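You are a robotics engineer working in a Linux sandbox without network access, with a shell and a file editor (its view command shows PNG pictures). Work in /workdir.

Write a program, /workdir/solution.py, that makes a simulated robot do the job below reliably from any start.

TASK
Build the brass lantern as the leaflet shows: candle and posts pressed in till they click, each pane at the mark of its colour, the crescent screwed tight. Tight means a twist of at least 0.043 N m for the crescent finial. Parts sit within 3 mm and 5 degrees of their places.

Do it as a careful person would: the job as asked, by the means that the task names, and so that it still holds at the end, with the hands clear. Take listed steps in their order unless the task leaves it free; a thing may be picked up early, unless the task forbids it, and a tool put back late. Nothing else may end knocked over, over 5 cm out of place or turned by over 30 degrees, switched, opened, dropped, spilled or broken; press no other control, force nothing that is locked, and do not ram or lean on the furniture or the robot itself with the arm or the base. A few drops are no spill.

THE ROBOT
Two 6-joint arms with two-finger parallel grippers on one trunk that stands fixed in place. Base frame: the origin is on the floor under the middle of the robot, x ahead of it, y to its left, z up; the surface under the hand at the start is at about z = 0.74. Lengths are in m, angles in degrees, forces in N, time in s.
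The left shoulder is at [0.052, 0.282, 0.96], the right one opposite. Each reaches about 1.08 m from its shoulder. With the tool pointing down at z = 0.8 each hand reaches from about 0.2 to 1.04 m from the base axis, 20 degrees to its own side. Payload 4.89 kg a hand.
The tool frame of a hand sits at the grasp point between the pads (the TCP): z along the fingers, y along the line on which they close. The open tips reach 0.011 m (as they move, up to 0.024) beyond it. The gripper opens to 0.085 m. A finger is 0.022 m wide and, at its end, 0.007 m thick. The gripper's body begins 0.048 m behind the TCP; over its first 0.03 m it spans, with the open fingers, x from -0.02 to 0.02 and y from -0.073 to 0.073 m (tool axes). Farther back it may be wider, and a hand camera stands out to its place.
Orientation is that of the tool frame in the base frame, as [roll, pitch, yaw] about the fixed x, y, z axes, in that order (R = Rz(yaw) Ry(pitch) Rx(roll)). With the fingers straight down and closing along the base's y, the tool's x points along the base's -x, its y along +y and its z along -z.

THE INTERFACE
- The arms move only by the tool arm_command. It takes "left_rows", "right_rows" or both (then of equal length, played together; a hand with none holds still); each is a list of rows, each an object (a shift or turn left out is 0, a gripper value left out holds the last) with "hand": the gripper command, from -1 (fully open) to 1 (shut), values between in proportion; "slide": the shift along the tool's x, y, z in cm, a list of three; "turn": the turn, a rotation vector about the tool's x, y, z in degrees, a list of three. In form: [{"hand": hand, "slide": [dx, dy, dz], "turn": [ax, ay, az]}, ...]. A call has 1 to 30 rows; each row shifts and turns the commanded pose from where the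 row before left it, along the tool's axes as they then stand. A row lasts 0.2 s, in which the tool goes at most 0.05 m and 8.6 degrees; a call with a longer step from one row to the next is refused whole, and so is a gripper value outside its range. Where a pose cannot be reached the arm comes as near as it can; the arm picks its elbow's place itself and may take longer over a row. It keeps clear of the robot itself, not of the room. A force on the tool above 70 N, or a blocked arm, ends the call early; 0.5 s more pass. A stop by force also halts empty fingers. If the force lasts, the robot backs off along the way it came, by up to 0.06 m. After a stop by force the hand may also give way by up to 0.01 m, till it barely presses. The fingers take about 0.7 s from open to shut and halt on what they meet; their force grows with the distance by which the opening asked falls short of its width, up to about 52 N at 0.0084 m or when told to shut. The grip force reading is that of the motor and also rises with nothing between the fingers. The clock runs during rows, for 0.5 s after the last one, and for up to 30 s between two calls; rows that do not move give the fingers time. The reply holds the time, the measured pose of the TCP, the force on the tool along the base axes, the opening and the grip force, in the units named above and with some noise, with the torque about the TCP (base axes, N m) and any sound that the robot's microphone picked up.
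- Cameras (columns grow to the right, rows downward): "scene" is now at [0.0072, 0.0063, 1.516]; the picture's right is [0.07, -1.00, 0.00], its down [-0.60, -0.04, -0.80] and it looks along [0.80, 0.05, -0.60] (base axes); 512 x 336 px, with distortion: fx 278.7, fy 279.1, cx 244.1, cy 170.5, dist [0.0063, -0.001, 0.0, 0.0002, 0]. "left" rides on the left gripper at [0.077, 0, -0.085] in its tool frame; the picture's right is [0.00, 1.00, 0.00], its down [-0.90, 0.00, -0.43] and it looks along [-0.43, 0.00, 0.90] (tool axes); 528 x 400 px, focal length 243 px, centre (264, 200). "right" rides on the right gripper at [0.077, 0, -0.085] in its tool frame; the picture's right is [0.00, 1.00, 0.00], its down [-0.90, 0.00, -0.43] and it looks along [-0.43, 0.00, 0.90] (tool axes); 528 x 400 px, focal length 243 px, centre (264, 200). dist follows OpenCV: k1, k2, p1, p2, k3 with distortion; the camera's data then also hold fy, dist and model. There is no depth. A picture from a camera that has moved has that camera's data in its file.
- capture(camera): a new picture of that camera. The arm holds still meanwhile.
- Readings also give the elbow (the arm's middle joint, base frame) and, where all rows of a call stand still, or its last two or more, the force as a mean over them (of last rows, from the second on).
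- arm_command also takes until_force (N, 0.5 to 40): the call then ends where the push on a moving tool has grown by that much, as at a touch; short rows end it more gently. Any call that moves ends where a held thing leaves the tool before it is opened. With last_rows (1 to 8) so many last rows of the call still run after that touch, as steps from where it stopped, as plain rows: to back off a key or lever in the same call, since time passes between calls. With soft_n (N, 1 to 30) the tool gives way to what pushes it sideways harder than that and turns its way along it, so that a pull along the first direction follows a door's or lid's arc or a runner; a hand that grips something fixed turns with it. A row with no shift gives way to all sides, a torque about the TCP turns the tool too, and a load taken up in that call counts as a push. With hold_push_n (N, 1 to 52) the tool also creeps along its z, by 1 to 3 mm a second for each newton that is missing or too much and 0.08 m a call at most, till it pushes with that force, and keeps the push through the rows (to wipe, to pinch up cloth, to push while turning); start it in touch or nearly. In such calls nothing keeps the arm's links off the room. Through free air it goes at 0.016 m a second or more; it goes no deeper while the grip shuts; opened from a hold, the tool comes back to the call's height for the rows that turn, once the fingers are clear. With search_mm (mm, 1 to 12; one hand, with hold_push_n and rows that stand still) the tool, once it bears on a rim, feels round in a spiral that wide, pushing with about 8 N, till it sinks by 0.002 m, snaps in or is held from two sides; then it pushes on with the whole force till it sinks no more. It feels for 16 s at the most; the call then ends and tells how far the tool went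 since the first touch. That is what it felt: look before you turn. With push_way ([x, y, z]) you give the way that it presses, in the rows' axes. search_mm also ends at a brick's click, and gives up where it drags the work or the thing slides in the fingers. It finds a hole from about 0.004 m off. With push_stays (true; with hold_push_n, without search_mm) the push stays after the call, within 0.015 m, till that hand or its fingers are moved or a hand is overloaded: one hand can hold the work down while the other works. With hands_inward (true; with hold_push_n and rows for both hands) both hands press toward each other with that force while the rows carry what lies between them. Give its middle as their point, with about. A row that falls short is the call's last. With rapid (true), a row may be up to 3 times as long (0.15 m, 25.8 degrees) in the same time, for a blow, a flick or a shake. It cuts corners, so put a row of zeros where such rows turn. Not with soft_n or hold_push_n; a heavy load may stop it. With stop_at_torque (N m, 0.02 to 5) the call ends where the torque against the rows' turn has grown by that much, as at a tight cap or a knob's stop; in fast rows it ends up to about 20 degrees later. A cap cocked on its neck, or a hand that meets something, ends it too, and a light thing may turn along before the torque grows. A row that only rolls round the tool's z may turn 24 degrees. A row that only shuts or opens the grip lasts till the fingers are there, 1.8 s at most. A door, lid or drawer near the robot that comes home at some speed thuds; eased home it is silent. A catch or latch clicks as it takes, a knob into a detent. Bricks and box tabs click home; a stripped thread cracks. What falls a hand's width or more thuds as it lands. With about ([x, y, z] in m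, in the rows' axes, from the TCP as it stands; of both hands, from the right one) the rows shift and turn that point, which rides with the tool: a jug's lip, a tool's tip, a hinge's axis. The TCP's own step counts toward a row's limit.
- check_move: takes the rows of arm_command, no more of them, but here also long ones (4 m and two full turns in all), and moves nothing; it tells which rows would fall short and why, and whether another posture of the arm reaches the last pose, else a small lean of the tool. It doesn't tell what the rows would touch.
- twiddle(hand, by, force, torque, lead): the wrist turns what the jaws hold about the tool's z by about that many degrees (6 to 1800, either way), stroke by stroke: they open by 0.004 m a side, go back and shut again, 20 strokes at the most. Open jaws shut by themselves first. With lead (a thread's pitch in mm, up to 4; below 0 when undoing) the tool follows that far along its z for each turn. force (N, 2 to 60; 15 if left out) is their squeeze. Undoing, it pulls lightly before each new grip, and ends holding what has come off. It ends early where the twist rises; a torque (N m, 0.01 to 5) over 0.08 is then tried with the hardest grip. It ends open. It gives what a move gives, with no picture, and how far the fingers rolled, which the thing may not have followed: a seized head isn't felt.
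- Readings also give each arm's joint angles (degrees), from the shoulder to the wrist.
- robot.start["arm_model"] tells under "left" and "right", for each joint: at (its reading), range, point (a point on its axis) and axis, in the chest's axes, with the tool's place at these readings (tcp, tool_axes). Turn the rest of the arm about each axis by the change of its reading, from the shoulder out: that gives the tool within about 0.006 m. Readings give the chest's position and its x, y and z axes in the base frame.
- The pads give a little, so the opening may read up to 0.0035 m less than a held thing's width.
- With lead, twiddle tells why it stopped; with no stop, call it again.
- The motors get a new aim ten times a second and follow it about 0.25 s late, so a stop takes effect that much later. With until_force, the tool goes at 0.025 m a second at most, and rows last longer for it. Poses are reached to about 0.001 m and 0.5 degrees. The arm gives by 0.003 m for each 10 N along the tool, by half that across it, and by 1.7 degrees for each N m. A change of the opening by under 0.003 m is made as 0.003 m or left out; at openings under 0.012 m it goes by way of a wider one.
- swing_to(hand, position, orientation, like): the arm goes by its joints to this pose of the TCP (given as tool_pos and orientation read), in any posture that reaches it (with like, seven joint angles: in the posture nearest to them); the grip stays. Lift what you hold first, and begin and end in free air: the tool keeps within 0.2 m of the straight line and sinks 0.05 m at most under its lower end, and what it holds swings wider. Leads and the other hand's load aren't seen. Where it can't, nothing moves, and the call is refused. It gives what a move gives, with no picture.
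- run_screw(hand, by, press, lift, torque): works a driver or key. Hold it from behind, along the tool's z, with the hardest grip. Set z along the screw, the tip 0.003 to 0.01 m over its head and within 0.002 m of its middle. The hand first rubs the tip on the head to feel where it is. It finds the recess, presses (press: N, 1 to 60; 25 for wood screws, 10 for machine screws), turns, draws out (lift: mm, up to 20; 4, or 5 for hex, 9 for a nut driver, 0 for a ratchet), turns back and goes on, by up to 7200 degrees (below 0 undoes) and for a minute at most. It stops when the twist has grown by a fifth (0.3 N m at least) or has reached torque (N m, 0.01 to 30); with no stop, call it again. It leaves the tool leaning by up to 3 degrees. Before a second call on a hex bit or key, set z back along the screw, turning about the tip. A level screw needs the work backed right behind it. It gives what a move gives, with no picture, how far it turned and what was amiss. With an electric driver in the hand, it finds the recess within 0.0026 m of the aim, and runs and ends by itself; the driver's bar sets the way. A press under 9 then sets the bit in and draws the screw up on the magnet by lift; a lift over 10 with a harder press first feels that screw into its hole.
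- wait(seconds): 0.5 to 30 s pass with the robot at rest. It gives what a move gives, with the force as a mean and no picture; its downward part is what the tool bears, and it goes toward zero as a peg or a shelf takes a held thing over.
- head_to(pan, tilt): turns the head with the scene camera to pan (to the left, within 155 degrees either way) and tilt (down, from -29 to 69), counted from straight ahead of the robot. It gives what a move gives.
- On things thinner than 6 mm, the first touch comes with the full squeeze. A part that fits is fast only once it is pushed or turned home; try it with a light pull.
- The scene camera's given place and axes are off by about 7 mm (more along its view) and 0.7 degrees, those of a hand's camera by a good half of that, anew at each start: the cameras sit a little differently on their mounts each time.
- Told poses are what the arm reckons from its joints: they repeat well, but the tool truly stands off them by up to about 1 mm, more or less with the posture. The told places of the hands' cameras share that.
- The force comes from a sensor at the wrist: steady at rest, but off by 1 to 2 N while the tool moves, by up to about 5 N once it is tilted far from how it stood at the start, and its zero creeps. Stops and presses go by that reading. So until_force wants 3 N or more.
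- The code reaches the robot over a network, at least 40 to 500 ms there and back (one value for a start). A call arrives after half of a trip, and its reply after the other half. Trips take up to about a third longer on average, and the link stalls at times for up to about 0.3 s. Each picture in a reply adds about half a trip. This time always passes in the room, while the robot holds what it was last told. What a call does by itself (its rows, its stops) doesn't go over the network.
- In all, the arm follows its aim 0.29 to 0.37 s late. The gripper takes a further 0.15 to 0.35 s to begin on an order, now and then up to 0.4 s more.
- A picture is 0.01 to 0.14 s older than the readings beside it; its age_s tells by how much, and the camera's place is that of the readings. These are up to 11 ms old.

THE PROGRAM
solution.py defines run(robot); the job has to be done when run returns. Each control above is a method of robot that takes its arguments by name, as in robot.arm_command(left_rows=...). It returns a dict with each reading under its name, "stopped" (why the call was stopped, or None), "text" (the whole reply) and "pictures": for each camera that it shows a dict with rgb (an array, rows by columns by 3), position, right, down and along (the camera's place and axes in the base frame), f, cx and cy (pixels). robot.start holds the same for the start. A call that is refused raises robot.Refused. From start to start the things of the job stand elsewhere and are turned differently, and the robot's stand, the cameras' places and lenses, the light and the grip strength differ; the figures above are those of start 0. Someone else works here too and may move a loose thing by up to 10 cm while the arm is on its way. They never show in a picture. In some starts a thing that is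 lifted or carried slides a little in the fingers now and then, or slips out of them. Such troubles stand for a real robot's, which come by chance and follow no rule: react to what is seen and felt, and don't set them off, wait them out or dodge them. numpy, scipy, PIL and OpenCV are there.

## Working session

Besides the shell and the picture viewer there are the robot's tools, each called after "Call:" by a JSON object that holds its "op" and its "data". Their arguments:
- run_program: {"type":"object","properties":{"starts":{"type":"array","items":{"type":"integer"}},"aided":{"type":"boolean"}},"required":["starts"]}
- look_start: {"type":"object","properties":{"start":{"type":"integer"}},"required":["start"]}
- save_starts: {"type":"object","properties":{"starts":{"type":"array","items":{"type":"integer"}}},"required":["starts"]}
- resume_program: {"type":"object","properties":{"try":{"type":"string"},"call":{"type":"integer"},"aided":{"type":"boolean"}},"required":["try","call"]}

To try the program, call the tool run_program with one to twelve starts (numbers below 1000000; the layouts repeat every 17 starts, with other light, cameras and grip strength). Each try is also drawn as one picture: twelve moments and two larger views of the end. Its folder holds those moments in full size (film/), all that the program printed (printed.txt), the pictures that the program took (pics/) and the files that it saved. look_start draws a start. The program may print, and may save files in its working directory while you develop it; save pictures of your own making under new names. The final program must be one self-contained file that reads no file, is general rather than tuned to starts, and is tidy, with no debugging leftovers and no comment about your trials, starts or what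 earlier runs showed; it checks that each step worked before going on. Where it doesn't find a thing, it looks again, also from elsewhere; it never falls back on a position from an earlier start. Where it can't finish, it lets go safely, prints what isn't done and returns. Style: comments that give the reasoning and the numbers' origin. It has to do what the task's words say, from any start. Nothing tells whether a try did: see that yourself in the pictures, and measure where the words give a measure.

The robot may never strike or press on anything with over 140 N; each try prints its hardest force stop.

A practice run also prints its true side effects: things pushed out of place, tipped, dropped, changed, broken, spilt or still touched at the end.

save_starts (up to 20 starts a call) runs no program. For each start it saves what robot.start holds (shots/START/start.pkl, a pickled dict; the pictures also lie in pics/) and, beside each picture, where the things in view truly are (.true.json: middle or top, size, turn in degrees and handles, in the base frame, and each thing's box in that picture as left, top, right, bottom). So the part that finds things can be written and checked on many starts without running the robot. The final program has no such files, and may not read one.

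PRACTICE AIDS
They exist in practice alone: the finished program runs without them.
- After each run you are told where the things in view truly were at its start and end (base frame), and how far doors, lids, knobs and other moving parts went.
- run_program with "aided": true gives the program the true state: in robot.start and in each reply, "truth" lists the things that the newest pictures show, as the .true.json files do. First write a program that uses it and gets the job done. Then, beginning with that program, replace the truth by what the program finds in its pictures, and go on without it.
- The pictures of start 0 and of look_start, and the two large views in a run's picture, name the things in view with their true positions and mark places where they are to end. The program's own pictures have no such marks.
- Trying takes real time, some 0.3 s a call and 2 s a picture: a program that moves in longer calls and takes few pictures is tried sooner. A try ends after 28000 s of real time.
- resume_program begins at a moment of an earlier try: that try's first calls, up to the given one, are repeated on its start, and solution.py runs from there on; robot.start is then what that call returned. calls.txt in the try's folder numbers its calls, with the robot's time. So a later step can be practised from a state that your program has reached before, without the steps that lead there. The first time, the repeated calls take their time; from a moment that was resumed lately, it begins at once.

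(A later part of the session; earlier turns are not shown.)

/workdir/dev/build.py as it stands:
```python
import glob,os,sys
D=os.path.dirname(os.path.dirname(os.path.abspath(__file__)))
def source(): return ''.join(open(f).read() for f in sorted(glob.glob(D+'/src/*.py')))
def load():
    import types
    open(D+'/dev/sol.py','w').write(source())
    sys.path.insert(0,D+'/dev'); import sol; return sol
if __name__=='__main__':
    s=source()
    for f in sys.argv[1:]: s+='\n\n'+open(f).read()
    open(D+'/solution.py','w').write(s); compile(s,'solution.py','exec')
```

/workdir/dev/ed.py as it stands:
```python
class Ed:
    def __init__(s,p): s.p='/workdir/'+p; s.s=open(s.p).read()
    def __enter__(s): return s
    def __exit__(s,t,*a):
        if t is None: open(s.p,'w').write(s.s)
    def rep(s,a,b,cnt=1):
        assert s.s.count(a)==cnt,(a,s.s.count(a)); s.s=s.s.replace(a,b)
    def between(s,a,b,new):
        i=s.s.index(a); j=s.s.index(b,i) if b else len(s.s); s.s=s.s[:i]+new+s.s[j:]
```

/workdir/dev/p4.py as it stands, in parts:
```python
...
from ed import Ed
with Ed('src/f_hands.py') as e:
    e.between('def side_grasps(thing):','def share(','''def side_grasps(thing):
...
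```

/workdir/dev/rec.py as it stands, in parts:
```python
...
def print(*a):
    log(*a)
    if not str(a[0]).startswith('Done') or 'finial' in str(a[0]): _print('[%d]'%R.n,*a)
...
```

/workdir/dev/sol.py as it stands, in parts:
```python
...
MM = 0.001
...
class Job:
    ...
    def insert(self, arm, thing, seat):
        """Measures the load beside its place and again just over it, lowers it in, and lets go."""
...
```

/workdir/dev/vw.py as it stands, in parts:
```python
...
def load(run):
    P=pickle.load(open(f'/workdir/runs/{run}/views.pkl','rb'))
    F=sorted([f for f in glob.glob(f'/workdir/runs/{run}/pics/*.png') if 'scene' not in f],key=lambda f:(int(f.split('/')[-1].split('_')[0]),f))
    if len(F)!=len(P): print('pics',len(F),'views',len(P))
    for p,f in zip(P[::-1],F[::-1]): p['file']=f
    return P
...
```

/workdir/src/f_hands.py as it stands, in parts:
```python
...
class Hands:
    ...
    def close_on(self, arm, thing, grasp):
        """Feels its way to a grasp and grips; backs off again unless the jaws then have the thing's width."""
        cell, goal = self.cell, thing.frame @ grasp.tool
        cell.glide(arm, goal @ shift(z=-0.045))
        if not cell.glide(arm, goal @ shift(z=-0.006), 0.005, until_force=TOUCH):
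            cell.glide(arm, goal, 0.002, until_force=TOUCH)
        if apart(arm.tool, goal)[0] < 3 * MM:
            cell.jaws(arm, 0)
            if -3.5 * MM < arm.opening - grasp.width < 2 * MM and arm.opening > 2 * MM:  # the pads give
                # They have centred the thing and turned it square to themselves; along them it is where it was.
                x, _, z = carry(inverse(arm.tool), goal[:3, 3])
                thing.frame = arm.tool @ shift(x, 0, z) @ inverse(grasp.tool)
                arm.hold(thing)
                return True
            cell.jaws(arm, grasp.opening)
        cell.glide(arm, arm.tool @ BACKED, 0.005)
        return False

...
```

Call:
{"op": "resume_program", "data": {"try": "039_start232", "call": 584, "aided": true}}

```text
start 232: the program ran to its end; ended at 1339 s after 2 calls; force stops 0; side effects: ln finial is still touched; picture: runs/040_start232/film.png
truly, at the start (base frame, m): lantern base middle [0.769, 0.04, 0.754], turned -56.0 degrees; red pane middle [0.825, -0.126, 0.798], turned -87.0 degrees; green pane middle [0.896, -0.252, 0.798], turned -87.0 degrees; blue pane middle [0.829, -0.191, 0.798], turned -87.0 degrees; red pane middle [0.893, -0.187, 0.798], turned -87.0 degrees; green pane middle [0.832, -0.256, 0.798], turned -87.0 degrees; blue pane middle [0.889, -0.123, 0.798], turned -87.0 degrees; lantern crown middle [0.997, 0.251, 0.747], turned -89.0 degrees; lantern dome middle [1.012, -0.125, 0.781], turned 151.0 degrees; battery candle middle [0.865, 0.242, 0.758], turned 94.0 degrees; lantern post middle [0.837, 0.451, 0.806], turned -99.0 degrees; lantern post middle [0.828, 0.396, 0.806], turned -99.0 degrees; lantern post middle [0.819, 0.342, 0.806], turned -99.0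 degrees; lantern post middle [0.892, 0.442, 0.806], turned -99.0 degrees; lantern post middle [0.883, 0.387, 0.806], turned -99.0 degrees; lantern post middle [0.875, 0.333, 0.806], turned -99.0 degrees
truly, at the end (base frame, m): lantern base middle [0.723, 0.08, 0.754], turned -57.0 degrees; red pane middle [0.678, 0.102, 0.802], turned -117.0 degrees; green pane middle [0.679, 0.052, 0.802], turned -57.0 degrees; blue pane middle [0.72, 0.128, 0.802], turned -177.0 degrees; red pane middle [0.768, 0.057, 0.802], turned -117.0 degrees; green pane middle [0.765, 0.107, 0.802], turned -57.0 degrees; blue pane middle [0.725, 0.03, 0.802], turned 3.0 degrees; lantern crown middle [0.723, 0.08, 0.855], turned -57.0 degrees; lantern dome middle [0.723, 0.079, 0.896], turned -176.0 degrees; battery candle middle [0.723, 0.08, 0.784], turned 123.0 degrees; lantern post middle [0.665, 0.077, 0.811], turned -117.0 degrees; lantern post middle [0.755, 0.032, 0.811], turned -118.0 degrees; lantern post middle [0.697, 0.028, 0.811], turned -117.0 degrees; lantern post middle [0.749, 0.132, 0.811], turned -118.0 degrees; lantern post middle [0.691, 0.129, 0.811], turned -118.0 degrees; lantern post middle [0.781, 0.083, 0.811], turned -118.0 degrees
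{'left_tool_pos': [0.7, -0.1425, 0.8503], 'left_orientation': [-124.6, -0.5, 145.1], 'left_ft_force': [-0.4, 0.7, 0.1], 'left_ft_torque': [-0.05, -0.05, 0.16], 'left_width': 0.006, 'left_finger_force': 52.3, 'right_tool_pos': [0.6758, -0.1775, 0.8348], 'right_orientation': [-179.9, -52.1, 55.1], 'right_ft_force': [0.4, -1.2, 0.8], 'right_ft_torque': [-0.1, 0.15, 0.07], 'right_width': 0.0228, 'right_finger_force': 55.6}
{'left_tool_pos': [0.7001, -0.1425, 0.8503], 'left_orientation': [-124.6, -0.5, 145.1], 'left_ft_force': [-0.6, 0.9, 0.2], 'left_ft_torque': [-0.07, -0.07, 0.15], 'left_width': 0.006, 'left_finger_force': 52.5, 'right_tool_pos': [0.6758, -0.1775, 0.8348], 'right_orientation': [-179.9, -52.1, 55.1], 'right_ft_force': [0.1, -1.2, 0.3], 'right_ft_torque': [-0.06, 0.1, 0.06], 'right_width': 0.0228, 'right_finger_force': 55.8}
{'left_tool_pos': [0.7001, -0.1425, 0.8503], 'left_orientation': [-124.6, -0.5, 145.1], 'left_ft_force': [-0.2, 0.7, -0.1], 'left_ft_torque': [-0.06, -0.01, 0.14], 'left_width': 0.006, 'left_finger_force': 52.3, 'right_tool_pos': [0.6758, -0.1775, 0.8348], 'right_orientation': [-179.9, -52.1, 55.1], 'right_ft_force': [0.2, -0.8, 0.8], 'right_ft_torque': [-0.15, 0.13, 0.02], 'right_width': 0.0228, 'right_finger_force': 55.6}
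```

```bash
cd /workdir; cp dev/solution_v11.py solution.py; grep -l "had to be moved" runs/0{28,29,30,34,37,39}*/printed.txt; grep -c "had to be moved" runs/*_start{19,36,53,70,87,104,121,138,155}/printed.txt 2>/dev/null; python - <<'E'
import re
L=[l.split() for l in open('runs/039_start223/calls.txt')]
print(' '.join(l[0] for l in L if l[-1]=='capture' and 290<int(l[0])<640))
E
```

```text
runs/028_start104/printed.txt
runs/028_start121/printed.txt
runs/028_start87/printed.txt
runs/029_start138/printed.txt
runs/029_start155/printed.txt
runs/039_start223/printed.txt
runs/016_start19/printed.txt:0
runs/023_start36/printed.txt:0
runs/024_start53/printed.txt:3
runs/024_start70/printed.txt:3
runs/027_start87/printed.txt:1
runs/028_start87/printed.txt:3
runs/028_start104/printed.txt:3
runs/028_start121/printed.txt:3
runs/029_start138/printed.txt:3
runs/029_start155/printed.txt:3
291 298 299 302 303 321 322 325 336 337 340 341 353 354 356 364 365 368 369 381 382 384 393 394 397 398 410 411 414 431 433 435 437 440 448 449 452 453 464 465 468 485 487 489 491 494 504 506 508 510 512 514 516 518 521 530 531 542 543 546 547 559 560 563 581 583 585 588 597 598 601 602 614 615 618 627 628 631 632
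```

```bash
cd /workdir; python - <<'E'
import sys; sys.path.insert(0,'dev')
from ed import Ed
with Ed('src/f_hands.py') as e:
    e.rep('''            if -3.5 * MM < arm.opening - grasp.width < 2 * MM and arm.opening > 2 * MM:  # the pads give
''','''            # The pads give, and a flat part reads wider while a groove or the other hand holds it askew.
            excess = 4 * MM if grasp.width < 6 * MM else 2 * MM
            if -3.5 * MM < arm.opening - grasp.width < excess and arm.opening > 2 * MM:
''')
E
cat dev/drop.py
```

```text
# ---- dev only: lets each listed part go once at a random point of its way
DROP={'post':.45,'pane':.55,'candle':.5,'crown':.5,'dome':.5,'finial':.5}; STOP_AFTER=None
DICE=None; SEEN=set(); _go=Cell.go
def go(self,arm,goal,thorough=False):
    global DICE
    if DICE is None: DICE=np.random.default_rng(int(abs(R.start['left_tool_pos'][0]*1e4+R.start['pictures']['left']['rgb'].sum())))
    t=arm.load
    if t and id(t) not in SEEN and t.name in DROP and len(t.berths)>(t.name in('post','pane')):
        way=route(Space(self,arm,beside=arm.other.balls()),goal,self.dice if thorough else None)
        if way:
            SEEN.add(id(t))
            if DICE.random()<DROP[t.name]:
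                s=np.cumsum([apart(a,b)[0] for a,b in zip([arm.tool]+way,way)]); k=int(np.searchsorted(s,DICE.random()*s[-1]))
                rows,last=[],arm.tool
                for tool in way[:k+3]:
                    for ahead in line(last,tool,ROW_SLIDE):
                        step,last=step_between(last,ahead),ahead; rows.append({"slide":(100*step[:3]).tolist(),"turn":np.degrees(step[3:]).tolist()})
                rows[max(len(rows)-4,0)].update(jaw_row(arm.opening+.008))
                log('DROP',t.name,'at %d of %d (%.2f of %.2f m)'%(k,len(way),s[k],s[-1]),(way[k]@arm.in_hand)[:3,3]*1e3)
                arm.load=None; self.command(arm,rows+[{}]*2); arm.load=t; self.jaws(arm,0); log('DROP failed')
    return _go(self,arm,goal,thorough)
Cell.go=go
_add=Job.add
def add(self,thing,seat):
    try: _add(self,thing,seat)
    except Trouble as e:
        print('FAILED',thing.name,e); arm=self.cell.holder(thing)
        if arm: arm.load=None; self.cell.jaws(arm,.085)
        if thing.doubted: self.cell.things.remove(thing)
Job.add=add
```

```bash
cd /workdir; python - <<'E'
import sys; sys.path.insert(0,'dev')
from ed import Ed
with Ed('dev/drop.py') as e:
    e.rep("    except Trouble as e:\n","    except BoxedIn as e: print('BOXED',e); raise\n    except Trouble as e:\n")
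E
python dev/build.py dev/rec.py dev/drop.py; cp -r src dev/src_v12
```

```text
(no output)
```

Call:
{"op": "run_program", "data": {"starts": [150,151,152,153,154,156,158,161], "aided": true}}

```text
start 150: the program ran to its end; ended at 2335 s after 1018 calls; force stops 0; side effects: none; picture: runs/041_start150/film.png
truly, at the start (base frame, m): lantern base middle [0.863, -0.06, 0.754], turned -94.0 degrees; red pane middle [0.719, -0.314, 0.798], turned -73.0 degrees; green pane middle [0.819, -0.419, 0.798], turned -73.0 degrees; blue pane middle [0.739, -0.376, 0.798], turned -73.0 degrees; red pane middle [0.8, -0.357, 0.798], turned -73.0 degrees; green pane middle [0.758, -0.438, 0.798], turned -73.0 degrees; blue pane middle [0.78, -0.295, 0.798], turned -73.0 degrees; lantern crown middle [0.998, 0.132, 0.747], turned -98.0 degrees; lantern dome middle [1.01, -0.309, 0.781], turned 148.0 degrees; battery candle middle [0.736, 0.021, 0.758], turned -174.0 degrees; lantern post middle [0.828, 0.277, 0.806], turned -118.0 degrees; lantern post middle [0.802, 0.229, 0.806], turned -118.0 degrees; lantern post middle [0.776, 0.18, 0.806], turned -118.0 degrees; lantern post middle [0.878, 0.251, 0.806], turned -118.0 degrees; lantern post middle [0.852, 0.202, 0.806], turned -118.0 degrees; lantern post middle [0.826, 0.154, 0.806], turned -118.0 degrees
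truly, at the end (base frame, m): lantern base middle [0.702, -0.107, 0.754], turned -95.0 degrees; red pane middle [0.681, -0.062, 0.802], turned -155.0 degrees; red pane middle [0.723, -0.153, 0.802], turned 25.0 degrees; green pane middle [0.652, -0.104, 0.802], turned -95.0 degrees; blue pane middle [0.674, -0.149, 0.802], turned -35.0 degrees; lantern crown middle [0.702, -0.108, 0.855], turned -95.0 degrees; lantern dome middle [0.702, -0.108, 0.896], turned 143.0 degrees; battery candle middle [0.702, -0.107, 0.784], turned 116.0 degrees; lantern post middle [0.654, -0.075, 0.811], turned 173.0 degrees; lantern post middle [0.65, -0.132, 0.811], turned 174.0 degrees; lantern post middle [0.698, -0.165, 0.811], turned 176.0 degrees; lantern post middle [0.707, -0.05, 0.811], turned -54.0 degrees; crescent finial middle [0.702, -0.108, 0.952], turned -67.0 degrees; grooved block middle [0.769, -0.367, 0.753], turned -73.0 degrees; drilled block middle [0.827, 0.216, 0.752], turned -118.0 degrees
[290] Trying again: the post slipped out of the left hand.
[365] Trying again: the post slipped out of the left hand.
[399] Trying again: the post had to be moved to where it can be gripped well.
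[501] Trying again: the pane slipped out of the right hand.
[513] BOXED the pane is boxed in
[523] Trying again: the pane slipped out of the right hand.
[623] Trying again: the pane slipped out of the right hand.
[721] Trying again: the pane had to be drawn into the open.
[825] Trying again: the dome slipped out of the right hand.
[868] Trying again: the finial isn't where it was.
[1016] Done: finial.

start 151: the program ran to its end; ended at 2091 s after 953 calls; force stops 0; side effects: none; picture: runs/041_start151/film.png
truly, at the start (base frame, m): lantern base middle [0.752, -0.037, 0.754], turned 85.0 degrees; red pane middle [0.706, -0.225, 0.798], turned -58.0 degrees; green pane middle [0.828, -0.302, 0.798], turned -58.0 degrees; blue pane middle [0.74, -0.281, 0.798], turned -58.0 degrees; red pane middle [0.794, -0.247, 0.798], turned -58.0 degrees; green pane middle [0.774, -0.336, 0.798], turned -58.0 degrees; blue pane middle [0.76, -0.192, 0.798], turned -58.0 degrees; lantern crown middle [0.956, 0.071, 0.747], turned 174.0 degrees; lantern dome middle [0.938, -0.264, 0.781], turned -99.0 degrees; battery candle middle [0.716, 0.123, 0.758], turned 101.0 degrees; lantern post middle [0.763, 0.35, 0.806], turned -120.0 degrees; lantern post middle [0.736, 0.302, 0.806], turned -120.0 degrees; lantern post middle [0.709, 0.254, 0.806], turned -120.0 degrees; lantern post middle [0.812, 0.322, 0.806], turned -120.0 degrees; lantern post middle [0.785, 0.274, 0.806], turned -120.0 degrees; lantern post middle [0.757, 0.226, 0.806], turned -120.0 degrees
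truly, at the end (base frame, m): lantern base middle [0.702, -0.023, 0.754], turned 85.0 degrees; red pane middle [0.681, 0.022, 0.802], turned -155.0 degrees; blue pane middle [0.73, 0.018, 0.802], turned -35.0 degrees; red pane middle [0.722, -0.069, 0.802], turned 25.0 degrees; green pane middle [0.654, -0.02, 0.802], turned 85.0 degrees; blue pane middle [0.673, -0.064, 0.802], turned -35.0 degrees; lantern crown middle [0.702, -0.023, 0.855], turned 144.0 degrees; lantern dome middle [0.702, -0.023, 0.896], turned -98.0 degrees; lantern post middle [0.655, 0.01, 0.811], turned -90.0 degrees; lantern post middle [0.649, -0.048, 0.811], turned -127.0 degrees; lantern post middle [0.697, -0.081, 0.811], turned -94.0 degrees; lantern post middle [0.707, 0.034, 0.811], turned 168.0 degrees; lantern post middle [0.755, 0.001, 0.811], turned -126.0 degrees; lantern post middle [0.749, -0.057, 0.811], turned -155.0 degrees; crescent finial middle [0.702, -0.023, 0.952], turned -8.0 degrees; drilled block middle [0.76, 0.288, 0.752], turned -120.0 degrees
[76] Trying again: the candle slipped out of the left hand.
[257] Trying again: the post slipped out of the left hand.
[363] Trying again: the post slipped out of the left hand.
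[440] Trying again: the pane slipped out of the right hand.
[542] Trying again: the pane slipped out of the right hand.
[618] Trying again: the pane slipped out of the right hand.
[639] Trying again: the pane isn't where it was.
[830] Trying again: the finial slipped out of the right hand.
[951] Done: finial.

start 152: the program ran to its end; ended at 2080 s after 948 calls; force stops 0; side effects: none; picture: runs/041_start152/film.png
truly, at the start (base frame, m): lantern base middle [0.767, 0.018, 0.754], turned 7.0 degrees; red pane middle [0.884, -0.129, 0.798], turned -89.0 degrees; green pane middle [0.95, -0.258, 0.798], turned -89.0 degrees; blue pane middle [0.885, -0.194, 0.798], turned -89.0 degrees; red pane middle [0.949, -0.193, 0.798], turned -89.0 degrees; green pane middle [0.886, -0.259, 0.798], turned -89.0 degrees; blue pane middle [0.948, -0.128, 0.798], turned -89.0 degrees; lantern crown middle [1.007, 0.234, 0.747], turned -89.0 degrees; lantern dome middle [0.973, -0.01, 0.781], turned 157.0 degrees; battery candle middle [0.846, 0.148, 0.758], turned 111.0 degrees; lantern post middle [0.749, 0.437, 0.806], turned -83.0 degrees; lantern post middle [0.756, 0.382, 0.806], turned -83.0 degrees; lantern post middle [0.763, 0.328, 0.806], turned -83.0 degrees; lantern post middle [0.805, 0.444, 0.806], turned -83.0 degrees; lantern post middle [0.812, 0.389, 0.806], turned -83.0 degrees; lantern post middle [0.819, 0.335, 0.806], turned -83.0 degrees
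truly, at the end (base frame, m): lantern base middle [0.703, -0.003, 0.754], turned 7.0 degrees; red pane middle [0.663, -0.034, 0.802], turned -53.0 degrees; green pane middle [0.71, -0.053, 0.802], turned 8.0 degrees; blue pane middle [0.658, 0.014, 0.802], turned 68.0 degrees; green pane middle [0.696, 0.046, 0.802], turned 7.0 degrees; lantern crown middle [0.703, -0.003, 0.855], turned -54.0 degrees; lantern dome middle [0.703, -0.003, 0.896], turned 124.0 degrees; lantern post middle [0.68, -0.057, 0.811], turned -112.0 degrees; lantern post middle [0.738, -0.049, 0.811], turned -115.0 degrees; lantern post middle [0.645, -0.011, 0.811], turned -82.0 degrees; lantern post middle [0.668, 0.043, 0.811], turned -100.0 degrees; lantern post middle [0.725, 0.05, 0.811], turned -82.0 degrees; crescent finial middle [0.703, -0.003, 0.952], turned -26.0 degrees; drilled block middle [0.784, 0.386, 0.752], turned -83.0 degrees
[160] Trying again: the post slipped out of the left hand.
[301] Trying again: the post slipped out of the left hand.
[412] Trying again: the pane slipped out of the right hand.
[482] Trying again: the pane slipped out of the right hand.
[541] Trying again: the pane slipped out of the right hand.
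[563] Trying again: the pane isn't where it was.
[631] ODD {'heard': 'thud'}
[632] Trying again: the pane slipped out of the right hand.
[723] Trying again: the pane slipped out of the right hand.
[946] Done: finial.

start 153: the program ran to its end; ended at 2114 s after 939 calls; force stops 0; side effects: none; picture: runs/041_start153/film.png
truly, at the start (base frame, m): lantern base middle [0.859, -0.035, 0.754], turned -99.0 degrees; red pane middle [0.835, -0.198, 0.798], turned -95.0 degrees; green pane middle [0.888, -0.333, 0.798], turned -95.0 degrees; blue pane middle [0.83, -0.263, 0.798], turned -95.0 degrees; red pane middle [0.893, -0.268, 0.798], turned -95.0 degrees; green pane middle [0.824, -0.328, 0.798], turned -95.0 degrees; blue pane middle [0.899, -0.204, 0.798], turned -95.0 degrees; lantern crown middle [0.995, 0.154, 0.747], turned 96.0 degrees; lantern dome middle [1.006, -0.22, 0.781], turned 52.0 degrees; battery candle middle [0.801, 0.097, 0.758], turned -140.0 degrees; lantern post middle [0.798, 0.333, 0.806], turned -93.0 degrees; lantern post middle [0.795, 0.278, 0.806], turned -93.0 degrees; lantern post middle [0.793, 0.223, 0.806], turned -93.0 degrees; lantern post middle [0.854, 0.331, 0.806], turned -93.0 degrees; lantern post middle [0.851, 0.276, 0.806], turned -93.0 degrees; lantern post middle [0.849, 0.221, 0.806], turned -93.0 degrees
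truly, at the end (base frame, m): lantern base middle [0.681, -0.023, 0.754], turned -100.0 degrees; red pane middle [0.664, 0.024, 0.802], turned 20.0 degrees; red pane middle [0.697, -0.07, 0.802], turned 20.0 degrees; green pane middle [0.631, -0.015, 0.802], turned 80.0 degrees; blue pane middle [0.649, -0.062, 0.802], turned 140.0 degrees; lantern crown middle [0.681, -0.023, 0.855], turned 79.0 degrees; lantern dome middle [0.681, -0.023, 0.896], turned 77.0 degrees; lantern post middle [0.725, -0.06, 0.811], turned -127.0 degrees; lantern post middle [0.626, -0.043, 0.811], turned -98.0 degrees; lantern post middle [0.671, -0.08, 0.811], turned -99.0 degrees; lantern post middle [0.69, 0.034, 0.811], turned -99.0 degrees; lantern post middle [0.636, 0.014, 0.811], turned -68.0 degrees; crescent finial middle [0.681, -0.023, 0.952], turned -73.0 degrees; drilled block middle [0.823, 0.277, 0.752], turned -93.0 degrees; grooved block middle [0.861, -0.266, 0.753], turned -95.0 degrees
[75] Trying again: the candle slipped out of the left hand.
[152] Trying again: the post slipped out of the left hand.
[260] Trying again: the post slipped out of the left hand.
[281] Trying again: the post isn't where it was.
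[458] Trying again: the pane slipped out of the right hand.
[646] Trying again: the pane slipped out of the right hand.
[719] Trying again: the crown slipped out of the left hand.
[767] Trying again: the dome slipped out of the right hand.
[816] Trying again: the finial slipped out of the right hand.
[937] Done: finial.

start 154: the program ran to its end; ended at 2786 s after 1199 calls; force stops 0; side effects: none; picture: runs/041_start154/film.png
truly, at the start (base frame, m): lantern base middle [0.861, 0.01, 0.754], turned -97.0 degrees; red pane middle [0.763, -0.146, 0.798], turned -90.0 degrees; green pane middle [0.827, -0.276, 0.798], turned -90.0 degrees; blue pane middle [0.763, -0.211, 0.798], turned -90.0 degrees; red pane middle [0.827, -0.211, 0.798], turned -90.0 degrees; green pane middle [0.763, -0.276, 0.798], turned -90.0 degrees; blue pane middle [0.827, -0.146, 0.798], turned -90.0 degrees; lantern crown middle [0.993, 0.222, 0.747], turned 84.0 degrees; lantern dome middle [1.027, -0.056, 0.781], turned 164.0 degrees; battery candle middle [0.778, 0.146, 0.758], turned -27.0 degrees; lantern post middle [0.816, 0.349, 0.806], turned -97.0 degrees; lantern post middle [0.809, 0.294, 0.806], turned -97.0 degrees; lantern post middle [0.802, 0.24, 0.806], turned -97.0 degrees; lantern post middle [0.871, 0.342, 0.806], turned -97.0 degrees; lantern post middle [0.865, 0.287, 0.806], turned -97.0 degrees; lantern post middle [0.858, 0.233, 0.806], turned -97.0 degrees
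truly, at the end (base frame, m): lantern base middle [0.7, 0.017, 0.754], turned -99.0 degrees; red pane middle [0.682, 0.064, 0.802], turned -159.0 degrees; red pane middle [0.719, -0.029, 0.802], turned 21.0 degrees; green pane middle [0.651, 0.025, 0.802], turned 81.0 degrees; blue pane middle [0.669, -0.022, 0.802], turned -39.0 degrees; lantern crown middle [0.701, 0.017, 0.855], turned 21.0 degrees; lantern dome middle [0.701, 0.017, 0.896], turned -162.0 degrees; lantern post middle [0.745, -0.02, 0.811], turned -92.0 degrees; lantern post middle [0.646, -0.004, 0.811], turned -129.0 degrees; lantern post middle [0.691, -0.04, 0.811], turned 100.0 degrees; lantern post middle [0.709, 0.074, 0.811], turned -60.0 degrees; lantern post middle [0.754, 0.038, 0.811], turned -99.0 degrees; lantern post middle [0.655, 0.054, 0.811], turned 24.0 degrees; crescent finial middle [0.701, 0.017, 0.952], turned -11.0 degrees; grooved block middle [0.795, -0.211, 0.753], turned -90.0 degrees; drilled block middle [0.837, 0.291, 0.752], turned -97.0 degrees
[158] Trying again: the post slipped out of the left hand.
[267] Trying again: the post slipped out of the left hand.
[344] Trying again: the post slipped out of the left hand.
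[458] Trying again: the post slipped out of the left hand.
[534] Trying again: the pane slipped out of the right hand.
[628] Trying again: the pane slipped out of the right hand.
[704] Trying again: the pane slipped out of the right hand.
[811] ODD {'heard': 'thud'}
[812] Trying again: the pane slipped out of the right hand.
[834] Trying again: the pane had to be drawn into the open.
[896] Trying again: the pane didn't go in.
[927] Trying again: the pane slipped out of the right hand.
[988] Trying again: the pane didn't go in.
[1197] Done: finial.

start 156: the program ran to its end; ended at 2388 s after 977 calls; force stops 0; side effects: none; picture: runs/041_start156/film.png
truly, at the start (base frame, m): lantern base middle [0.91, -0.183, 0.754], turned 81.0 degrees; red pane middle [0.89, -0.376, 0.798], turned -111.0 degrees; green pane middle [0.904, -0.52, 0.798], turned -111.0 degrees; blue pane middle [0.867, -0.436, 0.798], turned -111.0 degrees; red pane middle [0.927, -0.459, 0.798], turned -111.0 degrees; green pane middle [0.844, -0.497, 0.798], turned -111.0 degrees; blue pane middle [0.95, -0.398, 0.798], turned -111.0 degrees; lantern crown middle [0.989, 0.031, 0.747], turned -94.0 degrees; lantern dome middle [1.056, -0.123, 0.781], turned 84.0 degrees; battery candle middle [0.697, -0.098, 0.758], turned -121.0 degrees; lantern post middle [0.785, 0.188, 0.806], turned -93.0 degrees; lantern post middle [0.783, 0.133, 0.806], turned -93.0 degrees; lantern post middle [0.78, 0.078, 0.806], turned -93.0 degrees; lantern post middle [0.841, 0.186, 0.806], turned -93.0 degrees; lantern post middle [0.839, 0.131, 0.806], turned -93.0 degrees; lantern post middle [0.836, 0.076, 0.806], turned -93.0 degrees
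truly, at the end (base frame, m): lantern base middle [0.619, 0.06, 0.754], turned 80.0 degrees; red pane middle [0.637, 0.011, 0.802], turned 20.0 degrees; green pane middle [0.57, 0.068, 0.802], turned -100.0 degrees; blue pane middle [0.588, 0.021, 0.802], turned -40.0 degrees; lantern crown middle [0.619, 0.06, 0.855], turned -101.0 degrees; lantern dome middle [0.619, 0.06, 0.896], turned 137.0 degrees; lantern post middle [0.575, 0.097, 0.811], turned -28.0 degrees; lantern post middle [0.609, 0.002, 0.811], turned -129.0 degrees; lantern post middle [0.564, 0.04, 0.811], turned -87.0 degrees; lantern post middle [0.629, 0.117, 0.811], turned -70.0 degrees; lantern post middle [0.663, 0.022, 0.811], turned -100.0 degrees; crescent finial middle [0.619, 0.06, 0.952], turned 107.0 degrees; drilled block middle [0.811, 0.132, 0.752], turned -93.0 degrees
[158] Trying again: the post slipped out of the left hand.
[231] Trying again: the post slipped out of the left hand.
[445] Trying again: the pane slipped out of the right hand.
[533] Trying again: the pane slipped out of the right hand.
[604] Trying again: the pane slipped out of the right hand.
[640] Trying again: the pane slipped out of the left hand.
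[744] Trying again: the crown slipped out of the left hand.
[792] Trying again: the dome slipped out of the right hand.
[840] Trying again: the right arm was stopped: stopped in row 19 (right hand): the held thing left the tool; the commanded pose is now the measured one.
[975] Done: finial.

start 158: the program ran to its end; ended at 1996 s after 978 calls; force stops 0; side effects: none; picture: runs/041_start158/film.png
truly, at the start (base frame, m): lantern base middle [0.885, -0.07, 0.754], turned -90.0 degrees; red pane middle [0.777, -0.312, 0.798], turned -93.0 degrees; green pane middle [0.834, -0.445, 0.798], turned -93.0 degrees; blue pane middle [0.774, -0.376, 0.798], turned -93.0 degrees; red pane middle [0.838, -0.38, 0.798], turned -93.0 degrees; green pane middle [0.771, -0.441, 0.798], turned -93.0 degrees; blue pane middle [0.841, -0.315, 0.798], turned -93.0 degrees; lantern crown middle [1.017, 0.232, 0.747], turned -12.0 degrees; lantern dome middle [0.946, -0.403, 0.781], turned 149.0 degrees; battery candle middle [0.873, 0.065, 0.758], turned 50.0 degrees; lantern post middle [0.82, 0.323, 0.806], turned -107.0 degrees; lantern post middle [0.804, 0.27, 0.806], turned -107.0 degrees; lantern post middle [0.788, 0.217, 0.806], turned -107.0 degrees; lantern post middle [0.874, 0.306, 0.806], turned -107.0 degrees; lantern post middle [0.858, 0.253, 0.806], turned -107.0 degrees; lantern post middle [0.841, 0.201, 0.806], turned -107.0 degrees
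truly, at the end (base frame, m): lantern base middle [0.721, -0.024, 0.754], turned -100.0 degrees; red pane middle [0.704, 0.023, 0.802], turned -160.0 degrees; red pane middle [0.739, -0.071, 0.802], turned 20.0 degrees; green pane middle [0.671, -0.017, 0.802], turned -100.0 degrees; blue pane middle [0.688, -0.065, 0.802], turned -40.0 degrees; lantern crown middle [0.722, -0.024, 0.855], turned 19.0 degrees; lantern dome middle [0.722, -0.024, 0.896], turned 137.0 degrees; lantern post middle [0.766, -0.062, 0.811], turned 104.0 degrees; lantern post middle [0.667, -0.044, 0.811], turned 145.0 degrees; lantern post middle [0.711, -0.081, 0.811], turned 92.0 degrees; lantern post middle [0.845, 0.221, 0.77], turned 166.0 degrees; lantern post middle [0.677, 0.013, 0.811], turned -99.0 degrees; crescent finial middle [0.722, -0.024, 0.952], turned -73.0 degrees; grooved block middle [0.806, -0.378, 0.753], turned -93.0 degrees; drilled block middle [0.831, 0.262, 0.752], turned -107.0 degrees
[126] ODD {'heard': 'thud'}
[127] Trying again: the post slipped out of the left hand.
[203] Trying again: the post slipped out of the left hand.
[278] Trying again: the post slipped out of the left hand.
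[419] Trying again: the post slipped out of the left hand.
[527] FAILED post the post can't be found
[537] Trying again: the pane slipped out of the right hand.
[610] Trying again: the pane slipped out of the right hand.
[831] Trying again: the dome slipped out of the right hand.
[976] Done: finial.

start 161: the program ran to its end; ended at 2206 s after 996 calls; force stops 0; side effects: none; picture: runs/041_start161/film.png
truly, at the start (base frame, m): lantern base middle [0.882, -0.037, 0.754], turned 102.0 degrees; red pane middle [0.782, -0.187, 0.798], turned -98.0 degrees; green pane middle [0.828, -0.324, 0.798], turned -98.0 degrees; blue pane middle [0.773, -0.251, 0.798], turned -98.0 degrees; red pane middle [0.837, -0.26, 0.798], turned -98.0 degrees; green pane middle [0.765, -0.316, 0.798], turned -98.0 degrees; blue pane middle [0.845, -0.195, 0.798], turned -98.0 degrees; lantern crown middle [1.019, 0.245, 0.747], turned -62.0 degrees; lantern dome middle [0.983, -0.313, 0.781], turned 118.0 degrees; battery candle middle [0.77, 0.147, 0.758], turned -74.0 degrees; lantern post middle [0.744, 0.339, 0.806], turned -57.0 degrees; lantern post middle [0.774, 0.293, 0.806], turned -57.0 degrees; lantern post middle [0.804, 0.247, 0.806], turned -57.0 degrees; lantern post middle [0.791, 0.369, 0.806], turned -57.0 degrees; lantern post middle [0.821, 0.323, 0.806], turned -57.0 degrees; lantern post middle [0.851, 0.278, 0.806], turned -57.0 degrees
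truly, at the end (base frame, m): lantern base middle [0.765, -0.003, 0.754], turned 102.0 degrees; red pane middle [0.732, 0.033, 0.802], turned 42.0 degrees; green pane middle [0.716, -0.014, 0.802], turned 102.0 degrees; blue pane middle [0.748, -0.053, 0.802], turned -18.0 degrees; lantern crown middle [0.764, -0.003, 0.855], turned -139.0 degrees; lantern dome middle [0.764, -0.003, 0.896], turned 99.0 degrees; battery candle middle [0.765, -0.003, 0.784], turned -14.0 degrees; lantern post middle [0.776, -0.06, 0.811], turned -140.0 degrees; lantern post middle [0.721, -0.042, 0.811], turned -108.0 degrees; lantern post middle [0.71, 0.015, 0.811], turned -1.0 degrees; lantern post middle [0.753, 0.054, 0.811], turned -48.0 degrees; crescent finial middle [0.764, -0.003, 0.952], turned -51.0 degrees; drilled block middle [0.797, 0.308, 0.752], turned -57.0 degrees; grooved block middle [0.805, -0.255, 0.753], turned -98.0 degrees
[74] Trying again: the candle slipped out of the left hand.
[247] Trying again: the post slipped out of the left hand.
[324] Trying again: the post slipped out of the left hand.
[424] Trying again: the pane slipped out of the right hand.
[494] Trying again: the pane slipped out of the right hand.
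[564] Trying again: the pane slipped out of the right hand.
[634] Trying again: the pane slipped out of the right hand.
[737] Trying again: the pane slipped out of the right hand.
[869] Trying again: the finial slipped out of the right hand.
[994] Done: finial.
```

```bash
cd /workdir; cp dev/solution_v11.py solution.py; grep -c "\] DROP [a-z]* at" runs/041*/log.txt | tr '\n' ' '; echo; awk -F'[][ ]' '$2>=415 && $2<=527' runs/041_start158/log.txt | cut -c1-250; cd dev; export OMP_NUM_THREADS=1; python - <<'E'
from vw import *
P=load('041_start158'); print([p['n'] for p in P if 415<p['n']<470])
E
```

```text
runs/041_start150/log.txt:6 runs/041_start151/log.txt:7 runs/041_start152/log.txt:7 runs/041_start153/log.txt:8 runs/041_start154/log.txt:9 runs/041_start156/log.txt:8 runs/041_start158/log.txt:7 runs/041_start161/log.txt:9 
[417 824s] pick post left tilt 0 w 12.8 [] F [1.1 1.5 0.2]
[417 824s] DROP post at 0 of 11 (0.02 of 0.26 m) [864.8 283.8 795.3]
[419 829s] Trying again: the post slipped out of the left hand.
[428 848s] search post NOT FOUND [(65, 0.16), (61, 0.18), (36, 0.19), (38, 0.17), (106, 0.04), (94, 0.07), (104, 0.08), (101, 0.05), (104, 0.05), (103, 0.06), (7, 0.46)]
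[428 848s] choose post NOT FOUND [1101.7   39.9  794.6] axis [-0.84, 0.42, 0.34] [(61, 0.2), (65, 0.15), (32, 0.27), (33, 0.18), (47, 0.23), (42, 0.28), (43, 0.15), (42, 0.18), (39, 0.14), (46, 0.16)] truth (array([-256.7,  181.1,  -24.6]), 90)
[430 853s] search post NOT FOUND [(65, 0.16), (61, 0.18), (36, 0.19), (38, 0.17), (106, 0.04), (94, 0.07), (104, 0.08), (101, 0.05), (104, 0.05), (103, 0.06), (7, 0.46)]
[430 853s] choose post NOT FOUND [1113.7   35.2  792. ] axis [-0.81, 0.42, 0.41] [(61, 0.2), (65, 0.15), (50, 0.2), (56, 0.2), (44, 0.16), (47, 0.21), (58, 0.24), (57, 0.26)] truth (array([-268.7,  185.8,  -22. ]), 90)
[455 888s] search post NOT FOUND [(165, 0.09), (175, 0.12), (181, 0.1), (171, 0.07), (149, 0.14), (170, 0.13), (254, 0.04), (229, 0.03), (196, 0.04), (207, 0.04), (196, 0.05), (175, 0.06), (92, 0.05)]
[455 888s] choose post NOT FOUND [1024.3  580.3  746.9] axis [-0.99, 0.08, -0.09] [(163, 0.15), (174, 0.15), (97, 0.02), (96, 0.04), (108, 0.03), (116, 0.03)] truth (array([-179.3, -359.3,   23.1]), 90)
[455 888s] search post NOT FOUND [(165, 0.09), (175, 0.12), (181, 0.1), (171, 0.07), (149, 0.14), (170, 0.13), (254, 0.04), (229, 0.03), (196, 0.04), (207, 0.04), (196, 0.05), (175, 0.06), (92, 0.05)]
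[455 888s] choose post NOT FOUND [1024.3  580.3  746.9] axis [-0.99, 0.08, -0.09] [(163, 0.15), (174, 0.15), (97, 0.02), (96, 0.04), (108, 0.03), (116, 0.03)] truth (array([-179.3, -359.3,   23.1]), 90)
[501 968s] search post NOT FOUND [(119, 0.12), (116, 0.14), (98, 0.15), (89, 0.14), (98, 0.11), (99, 0.13), (285, 0.13), (276, 0.06), (254, 0.04), (258, 0.03), (249, 0.04), (257, 0.05), (60, 0.12)]
[501 968s] choose post NOT FOUND [ 691.3 -719.5  746.8] axis [1.0, -0.0, -0.0] [(96, 0.14), (103, 0.14), (135, 0.03), (130, 0.06), (146, 0.12), (124, 0.01), (134, 0.04), (116, 0.04)] truth (array([ 25.7, 638.5,  64.2]), 0)
[501 968s] search post NOT FOUND [(119, 0.12), (116, 0.14), (98, 0.15), (89, 0.14), (98, 0.11), (99, 0.13), (285, 0.13), (276, 0.06), (254, 0.04), (258, 0.03), (249, 0.04), (257, 0.05), (60, 0.12)]
[501 968s] choose post NOT FOUND [ 691.3 -719.5  746.8] axis [1.0, -0.0, 0.0] [(96, 0.14), (103, 0.14), (135, 0.03), (130, 0.06), (146, 0.12), (124, 0.01), (134, 0.04), (116, 0.04)] truth (array([ 25.7, 638.5,  64.2]), 0)
[527 1018s] search post NOT FOUND [(172, 0.09), (169, 0.08), (177, 0.12), (152, 0.14), (176, 0.13), (169, 0.14), (253, 0.04), (232, 0.04), (196, 0.04), (207, 0.04), (195, 0.05), (173, 0.06), (92, 0.05)]
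[527 1018s] choose post NOT FOUND [1016.2  580.   746.7] axis [-1.0, 0.05, -0.06] [(166, 0.15), (174, 0.15), (99, 0.03), (110, 0.03), (116, 0.03), (125, 0.02)] truth (array([-171.2, -359. ,   23.3]), 90)
[527 1018s] search post NOT FOUND [(172, 0.09), (169, 0.08), (177, 0.12), (152, 0.14), (176, 0.13), (169, 0.14), (253, 0.04), (232, 0.04), (196, 0.04), (207, 0.04), (195, 0.05), (173, 0.06), (92, 0.05)]
[527 1018s] choose post NOT FOUND [1016.2  580.   746.7] axis [-1.0, 0.05, -0.06] [(166, 0.15), (174, 0.15), (99, 0.03), (110, 0.03), (116, 0.03), (125, 0.02)] truth (array([-171.2, -359. ,   23.3]), 90)
[527 1018s] FAILED post the post can't be found
[527 1018s] Done: posts.
[527 1018s] cpu 179 mem 354
[424, 426, 428, 430, 432, 434, 436, 438, 440, 442, 445, 447, 449, 451, 453, 455, 458, 460, 462, 464, 466, 468]
```

```bash
cd /workdir/dev; export OMP_NUM_THREADS=1; cat vw.py; python vw.py 041_start158 424 426 428 -k 3
```

```text
# viewer for recorded runs: python vw.py RUN n1 n2 ... [-s scale] [-c name]
from off import *
import sol
def load(run):
    P=pickle.load(open(f'/workdir/runs/{run}/views.pkl','rb'))
    F=sorted([f for f in glob.glob(f'/workdir/runs/{run}/pics/*.png') if 'scene' not in f],key=lambda f:(int(f.split('/')[-1].split('_')[0]),f))
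    if len(F)!=len(P): print('pics',len(F),'views',len(P))
    for p,f in zip(P[::-1],F[::-1]): p['file']=f
    return P
def things_of(state,marks=None):
    T=[Thing(n,F) for n,c,F,on,d in state]
    for t,(n,c,F,on,d) in zip(T,state):
        t.on=T[on] if on is not None else None; t.colour=c; t.doubted=d
        if c: t.shape=pane_shape(c)
    return T
class E: pass
def view_of(p,eyes=None):
    rgb=cv2.imdecode(p['png'],cv2.IMREAD_COLOR) if 'png' in p else cv2.imread(p['file'])[:,:,::-1].copy()
    e=eyes.setdefault(p['h'],Eye(rgb)) if eyes is not None else Eye(rgb)
    e.mount=p['mount']; e.cloth_hue=p['hue']
    B=np.vstack([arm_balls(SIDE[h],joints_for(SIDE[h],p['tools'][h]),p['w'][h])[1] for h in SIDE])
    v=View(e,p['tools'][p['h']],B,rgb); v.raw=rgb; v.n=p['n']; return v
if __name__=='__main__':
    import argparse; a=argparse.ArgumentParser(); a.add_argument('run'); a.add_argument('n',type=int,nargs='+'); a.add_argument('-s',type=int,default=1); a.add_argument('-c'); a.add_argument('-r',type=int,default=60); a.add_argument('-k',type=int,default=2); a.add_argument('--raw',action='store_true'); a.add_argument('--next',action='store_true'); a=a.parse_args()
    P=load(a.run); ims=[]
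    for n in a.n:
        k=min(range(len(P)),key=lambda k:abs(P[k]['n']-n)); p=P[k]; v=view_of(p); T=things_of(p['state'])
        if a.next:
            k2=next(j for j in range(k,len(P)) if P[j]['n']>p['n']+1); q=P[k2]; T=things_of(q['state'])
            for h,i in q['load'].items(): T[i].frame=p['tools'][h]@inverse(q['tools'][h])@T[i].frame
        which=[t for t in T if t.name==a.c] if a.c else None
        if a.c and p['load'] and any(T[i].name==a.c for i in p['load'].values()): which=[T[i] for i in p['load'].values()]
        print(p['n'],p['h'])
        if a.c:
            c=v.project(which[0].middle[None])[0][0]; lo=(np.clip(c-a.r,0,np.array([528,400])-2*a.r)*a.s).astype(int)
            im=(cv2.resize(v.raw,None,fx=a.s,fy=a.s,interpolation=cv2.INTER_CUBIC) if a.raw else overlay(v,T,which,a.s)[::-1,::-1])[lo[1]:lo[1]+2*a.r*a.s,lo[0]:lo[0]+2*a.r*a.s][::-1,::-1]
        else: im=cv2.resize(v.raw,None,fx=a.s,fy=a.s,interpolation=cv2.INTER_CUBIC)[::-1,::-1] if a.raw else overlay(v,T,None,a.s)
        ims.append(im)
    mont(ims,'/workdir/view/a.png',min(a.k,len(ims)),1)
424 left
426 left
428 left
```

View /workdir/view/a.png

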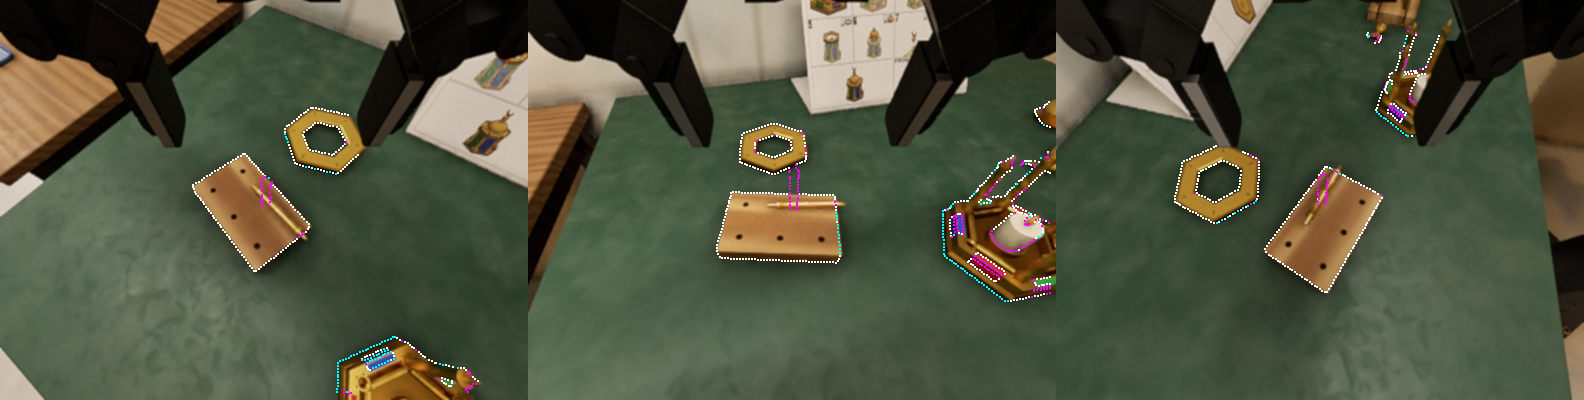

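```bash
cd /workdir; ls; ls dev; cmp solution.py dev/solution_v11.py && echo same; wc -l solution.py src/*.py; ls tries 2>/dev/null | tail -15
```

```text
dev
pics
runs
shots
solution.py
src
start0
view
build.py
cal0.py
cal_cam.npy
cal_mix.npy
cal_tcp.npy
calls.py
col.py
desc.py
dragtest.py
drop.py
ed.py
ends.py
exp_head.py
eyes15.pkl
fake.py
frec.py
goon_box.py
goon_fin.py
job.pkl
kin.py
layouts
lib0.py
lib1.py
meas.pkl
mklay.py
mkresume.py
mont.py
off.py
p1.py
p2.py
p3.py
p4.py
panecols.pkl
pk.py
plan.py
reachmap.py
rec.py
rect.py
regress.py
resume.py
rp.py
sheet.py
slips.py
sol.py
solution_v11.py
solution_v8.py
src_v1
src_v10
src_v11
src_v12
src_v2
src_v3
src_v4
src_v5
src_v6
src_v7
src_v8
src_v9
st.py
st2.py
sv.py
t1.py
t10.py
t11.py
t12.py
t2.py
t20.py
t21.py
t22.py
t23.py
t24.py
t25.py
t26.py
t27.py
t28.py
t29.py
t3.py
t30.py
t31.py
t32.py
t33.py
t34.py
t35.py
t36.py
t37.py
t38.py
t39.py
t4.py
t40.py
t41.py
t42.py
t43.py
t44.py
t45.py
t5.py
t6.py
t7.py
t8.py
t9.py
t_watch.py
tq.py
truthw.py
vw.py
wt.py
x1.py
zoo.py
same
  2069 solution.py
   289 src/a_shapes.py
   114 src/b_robot.py
   457 src/c_vision.py
   311 src/d_cell.py
   242 src/e_finder.py
   271 src/f_hands.py
   387 src/g_job.py
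  4140 total
```

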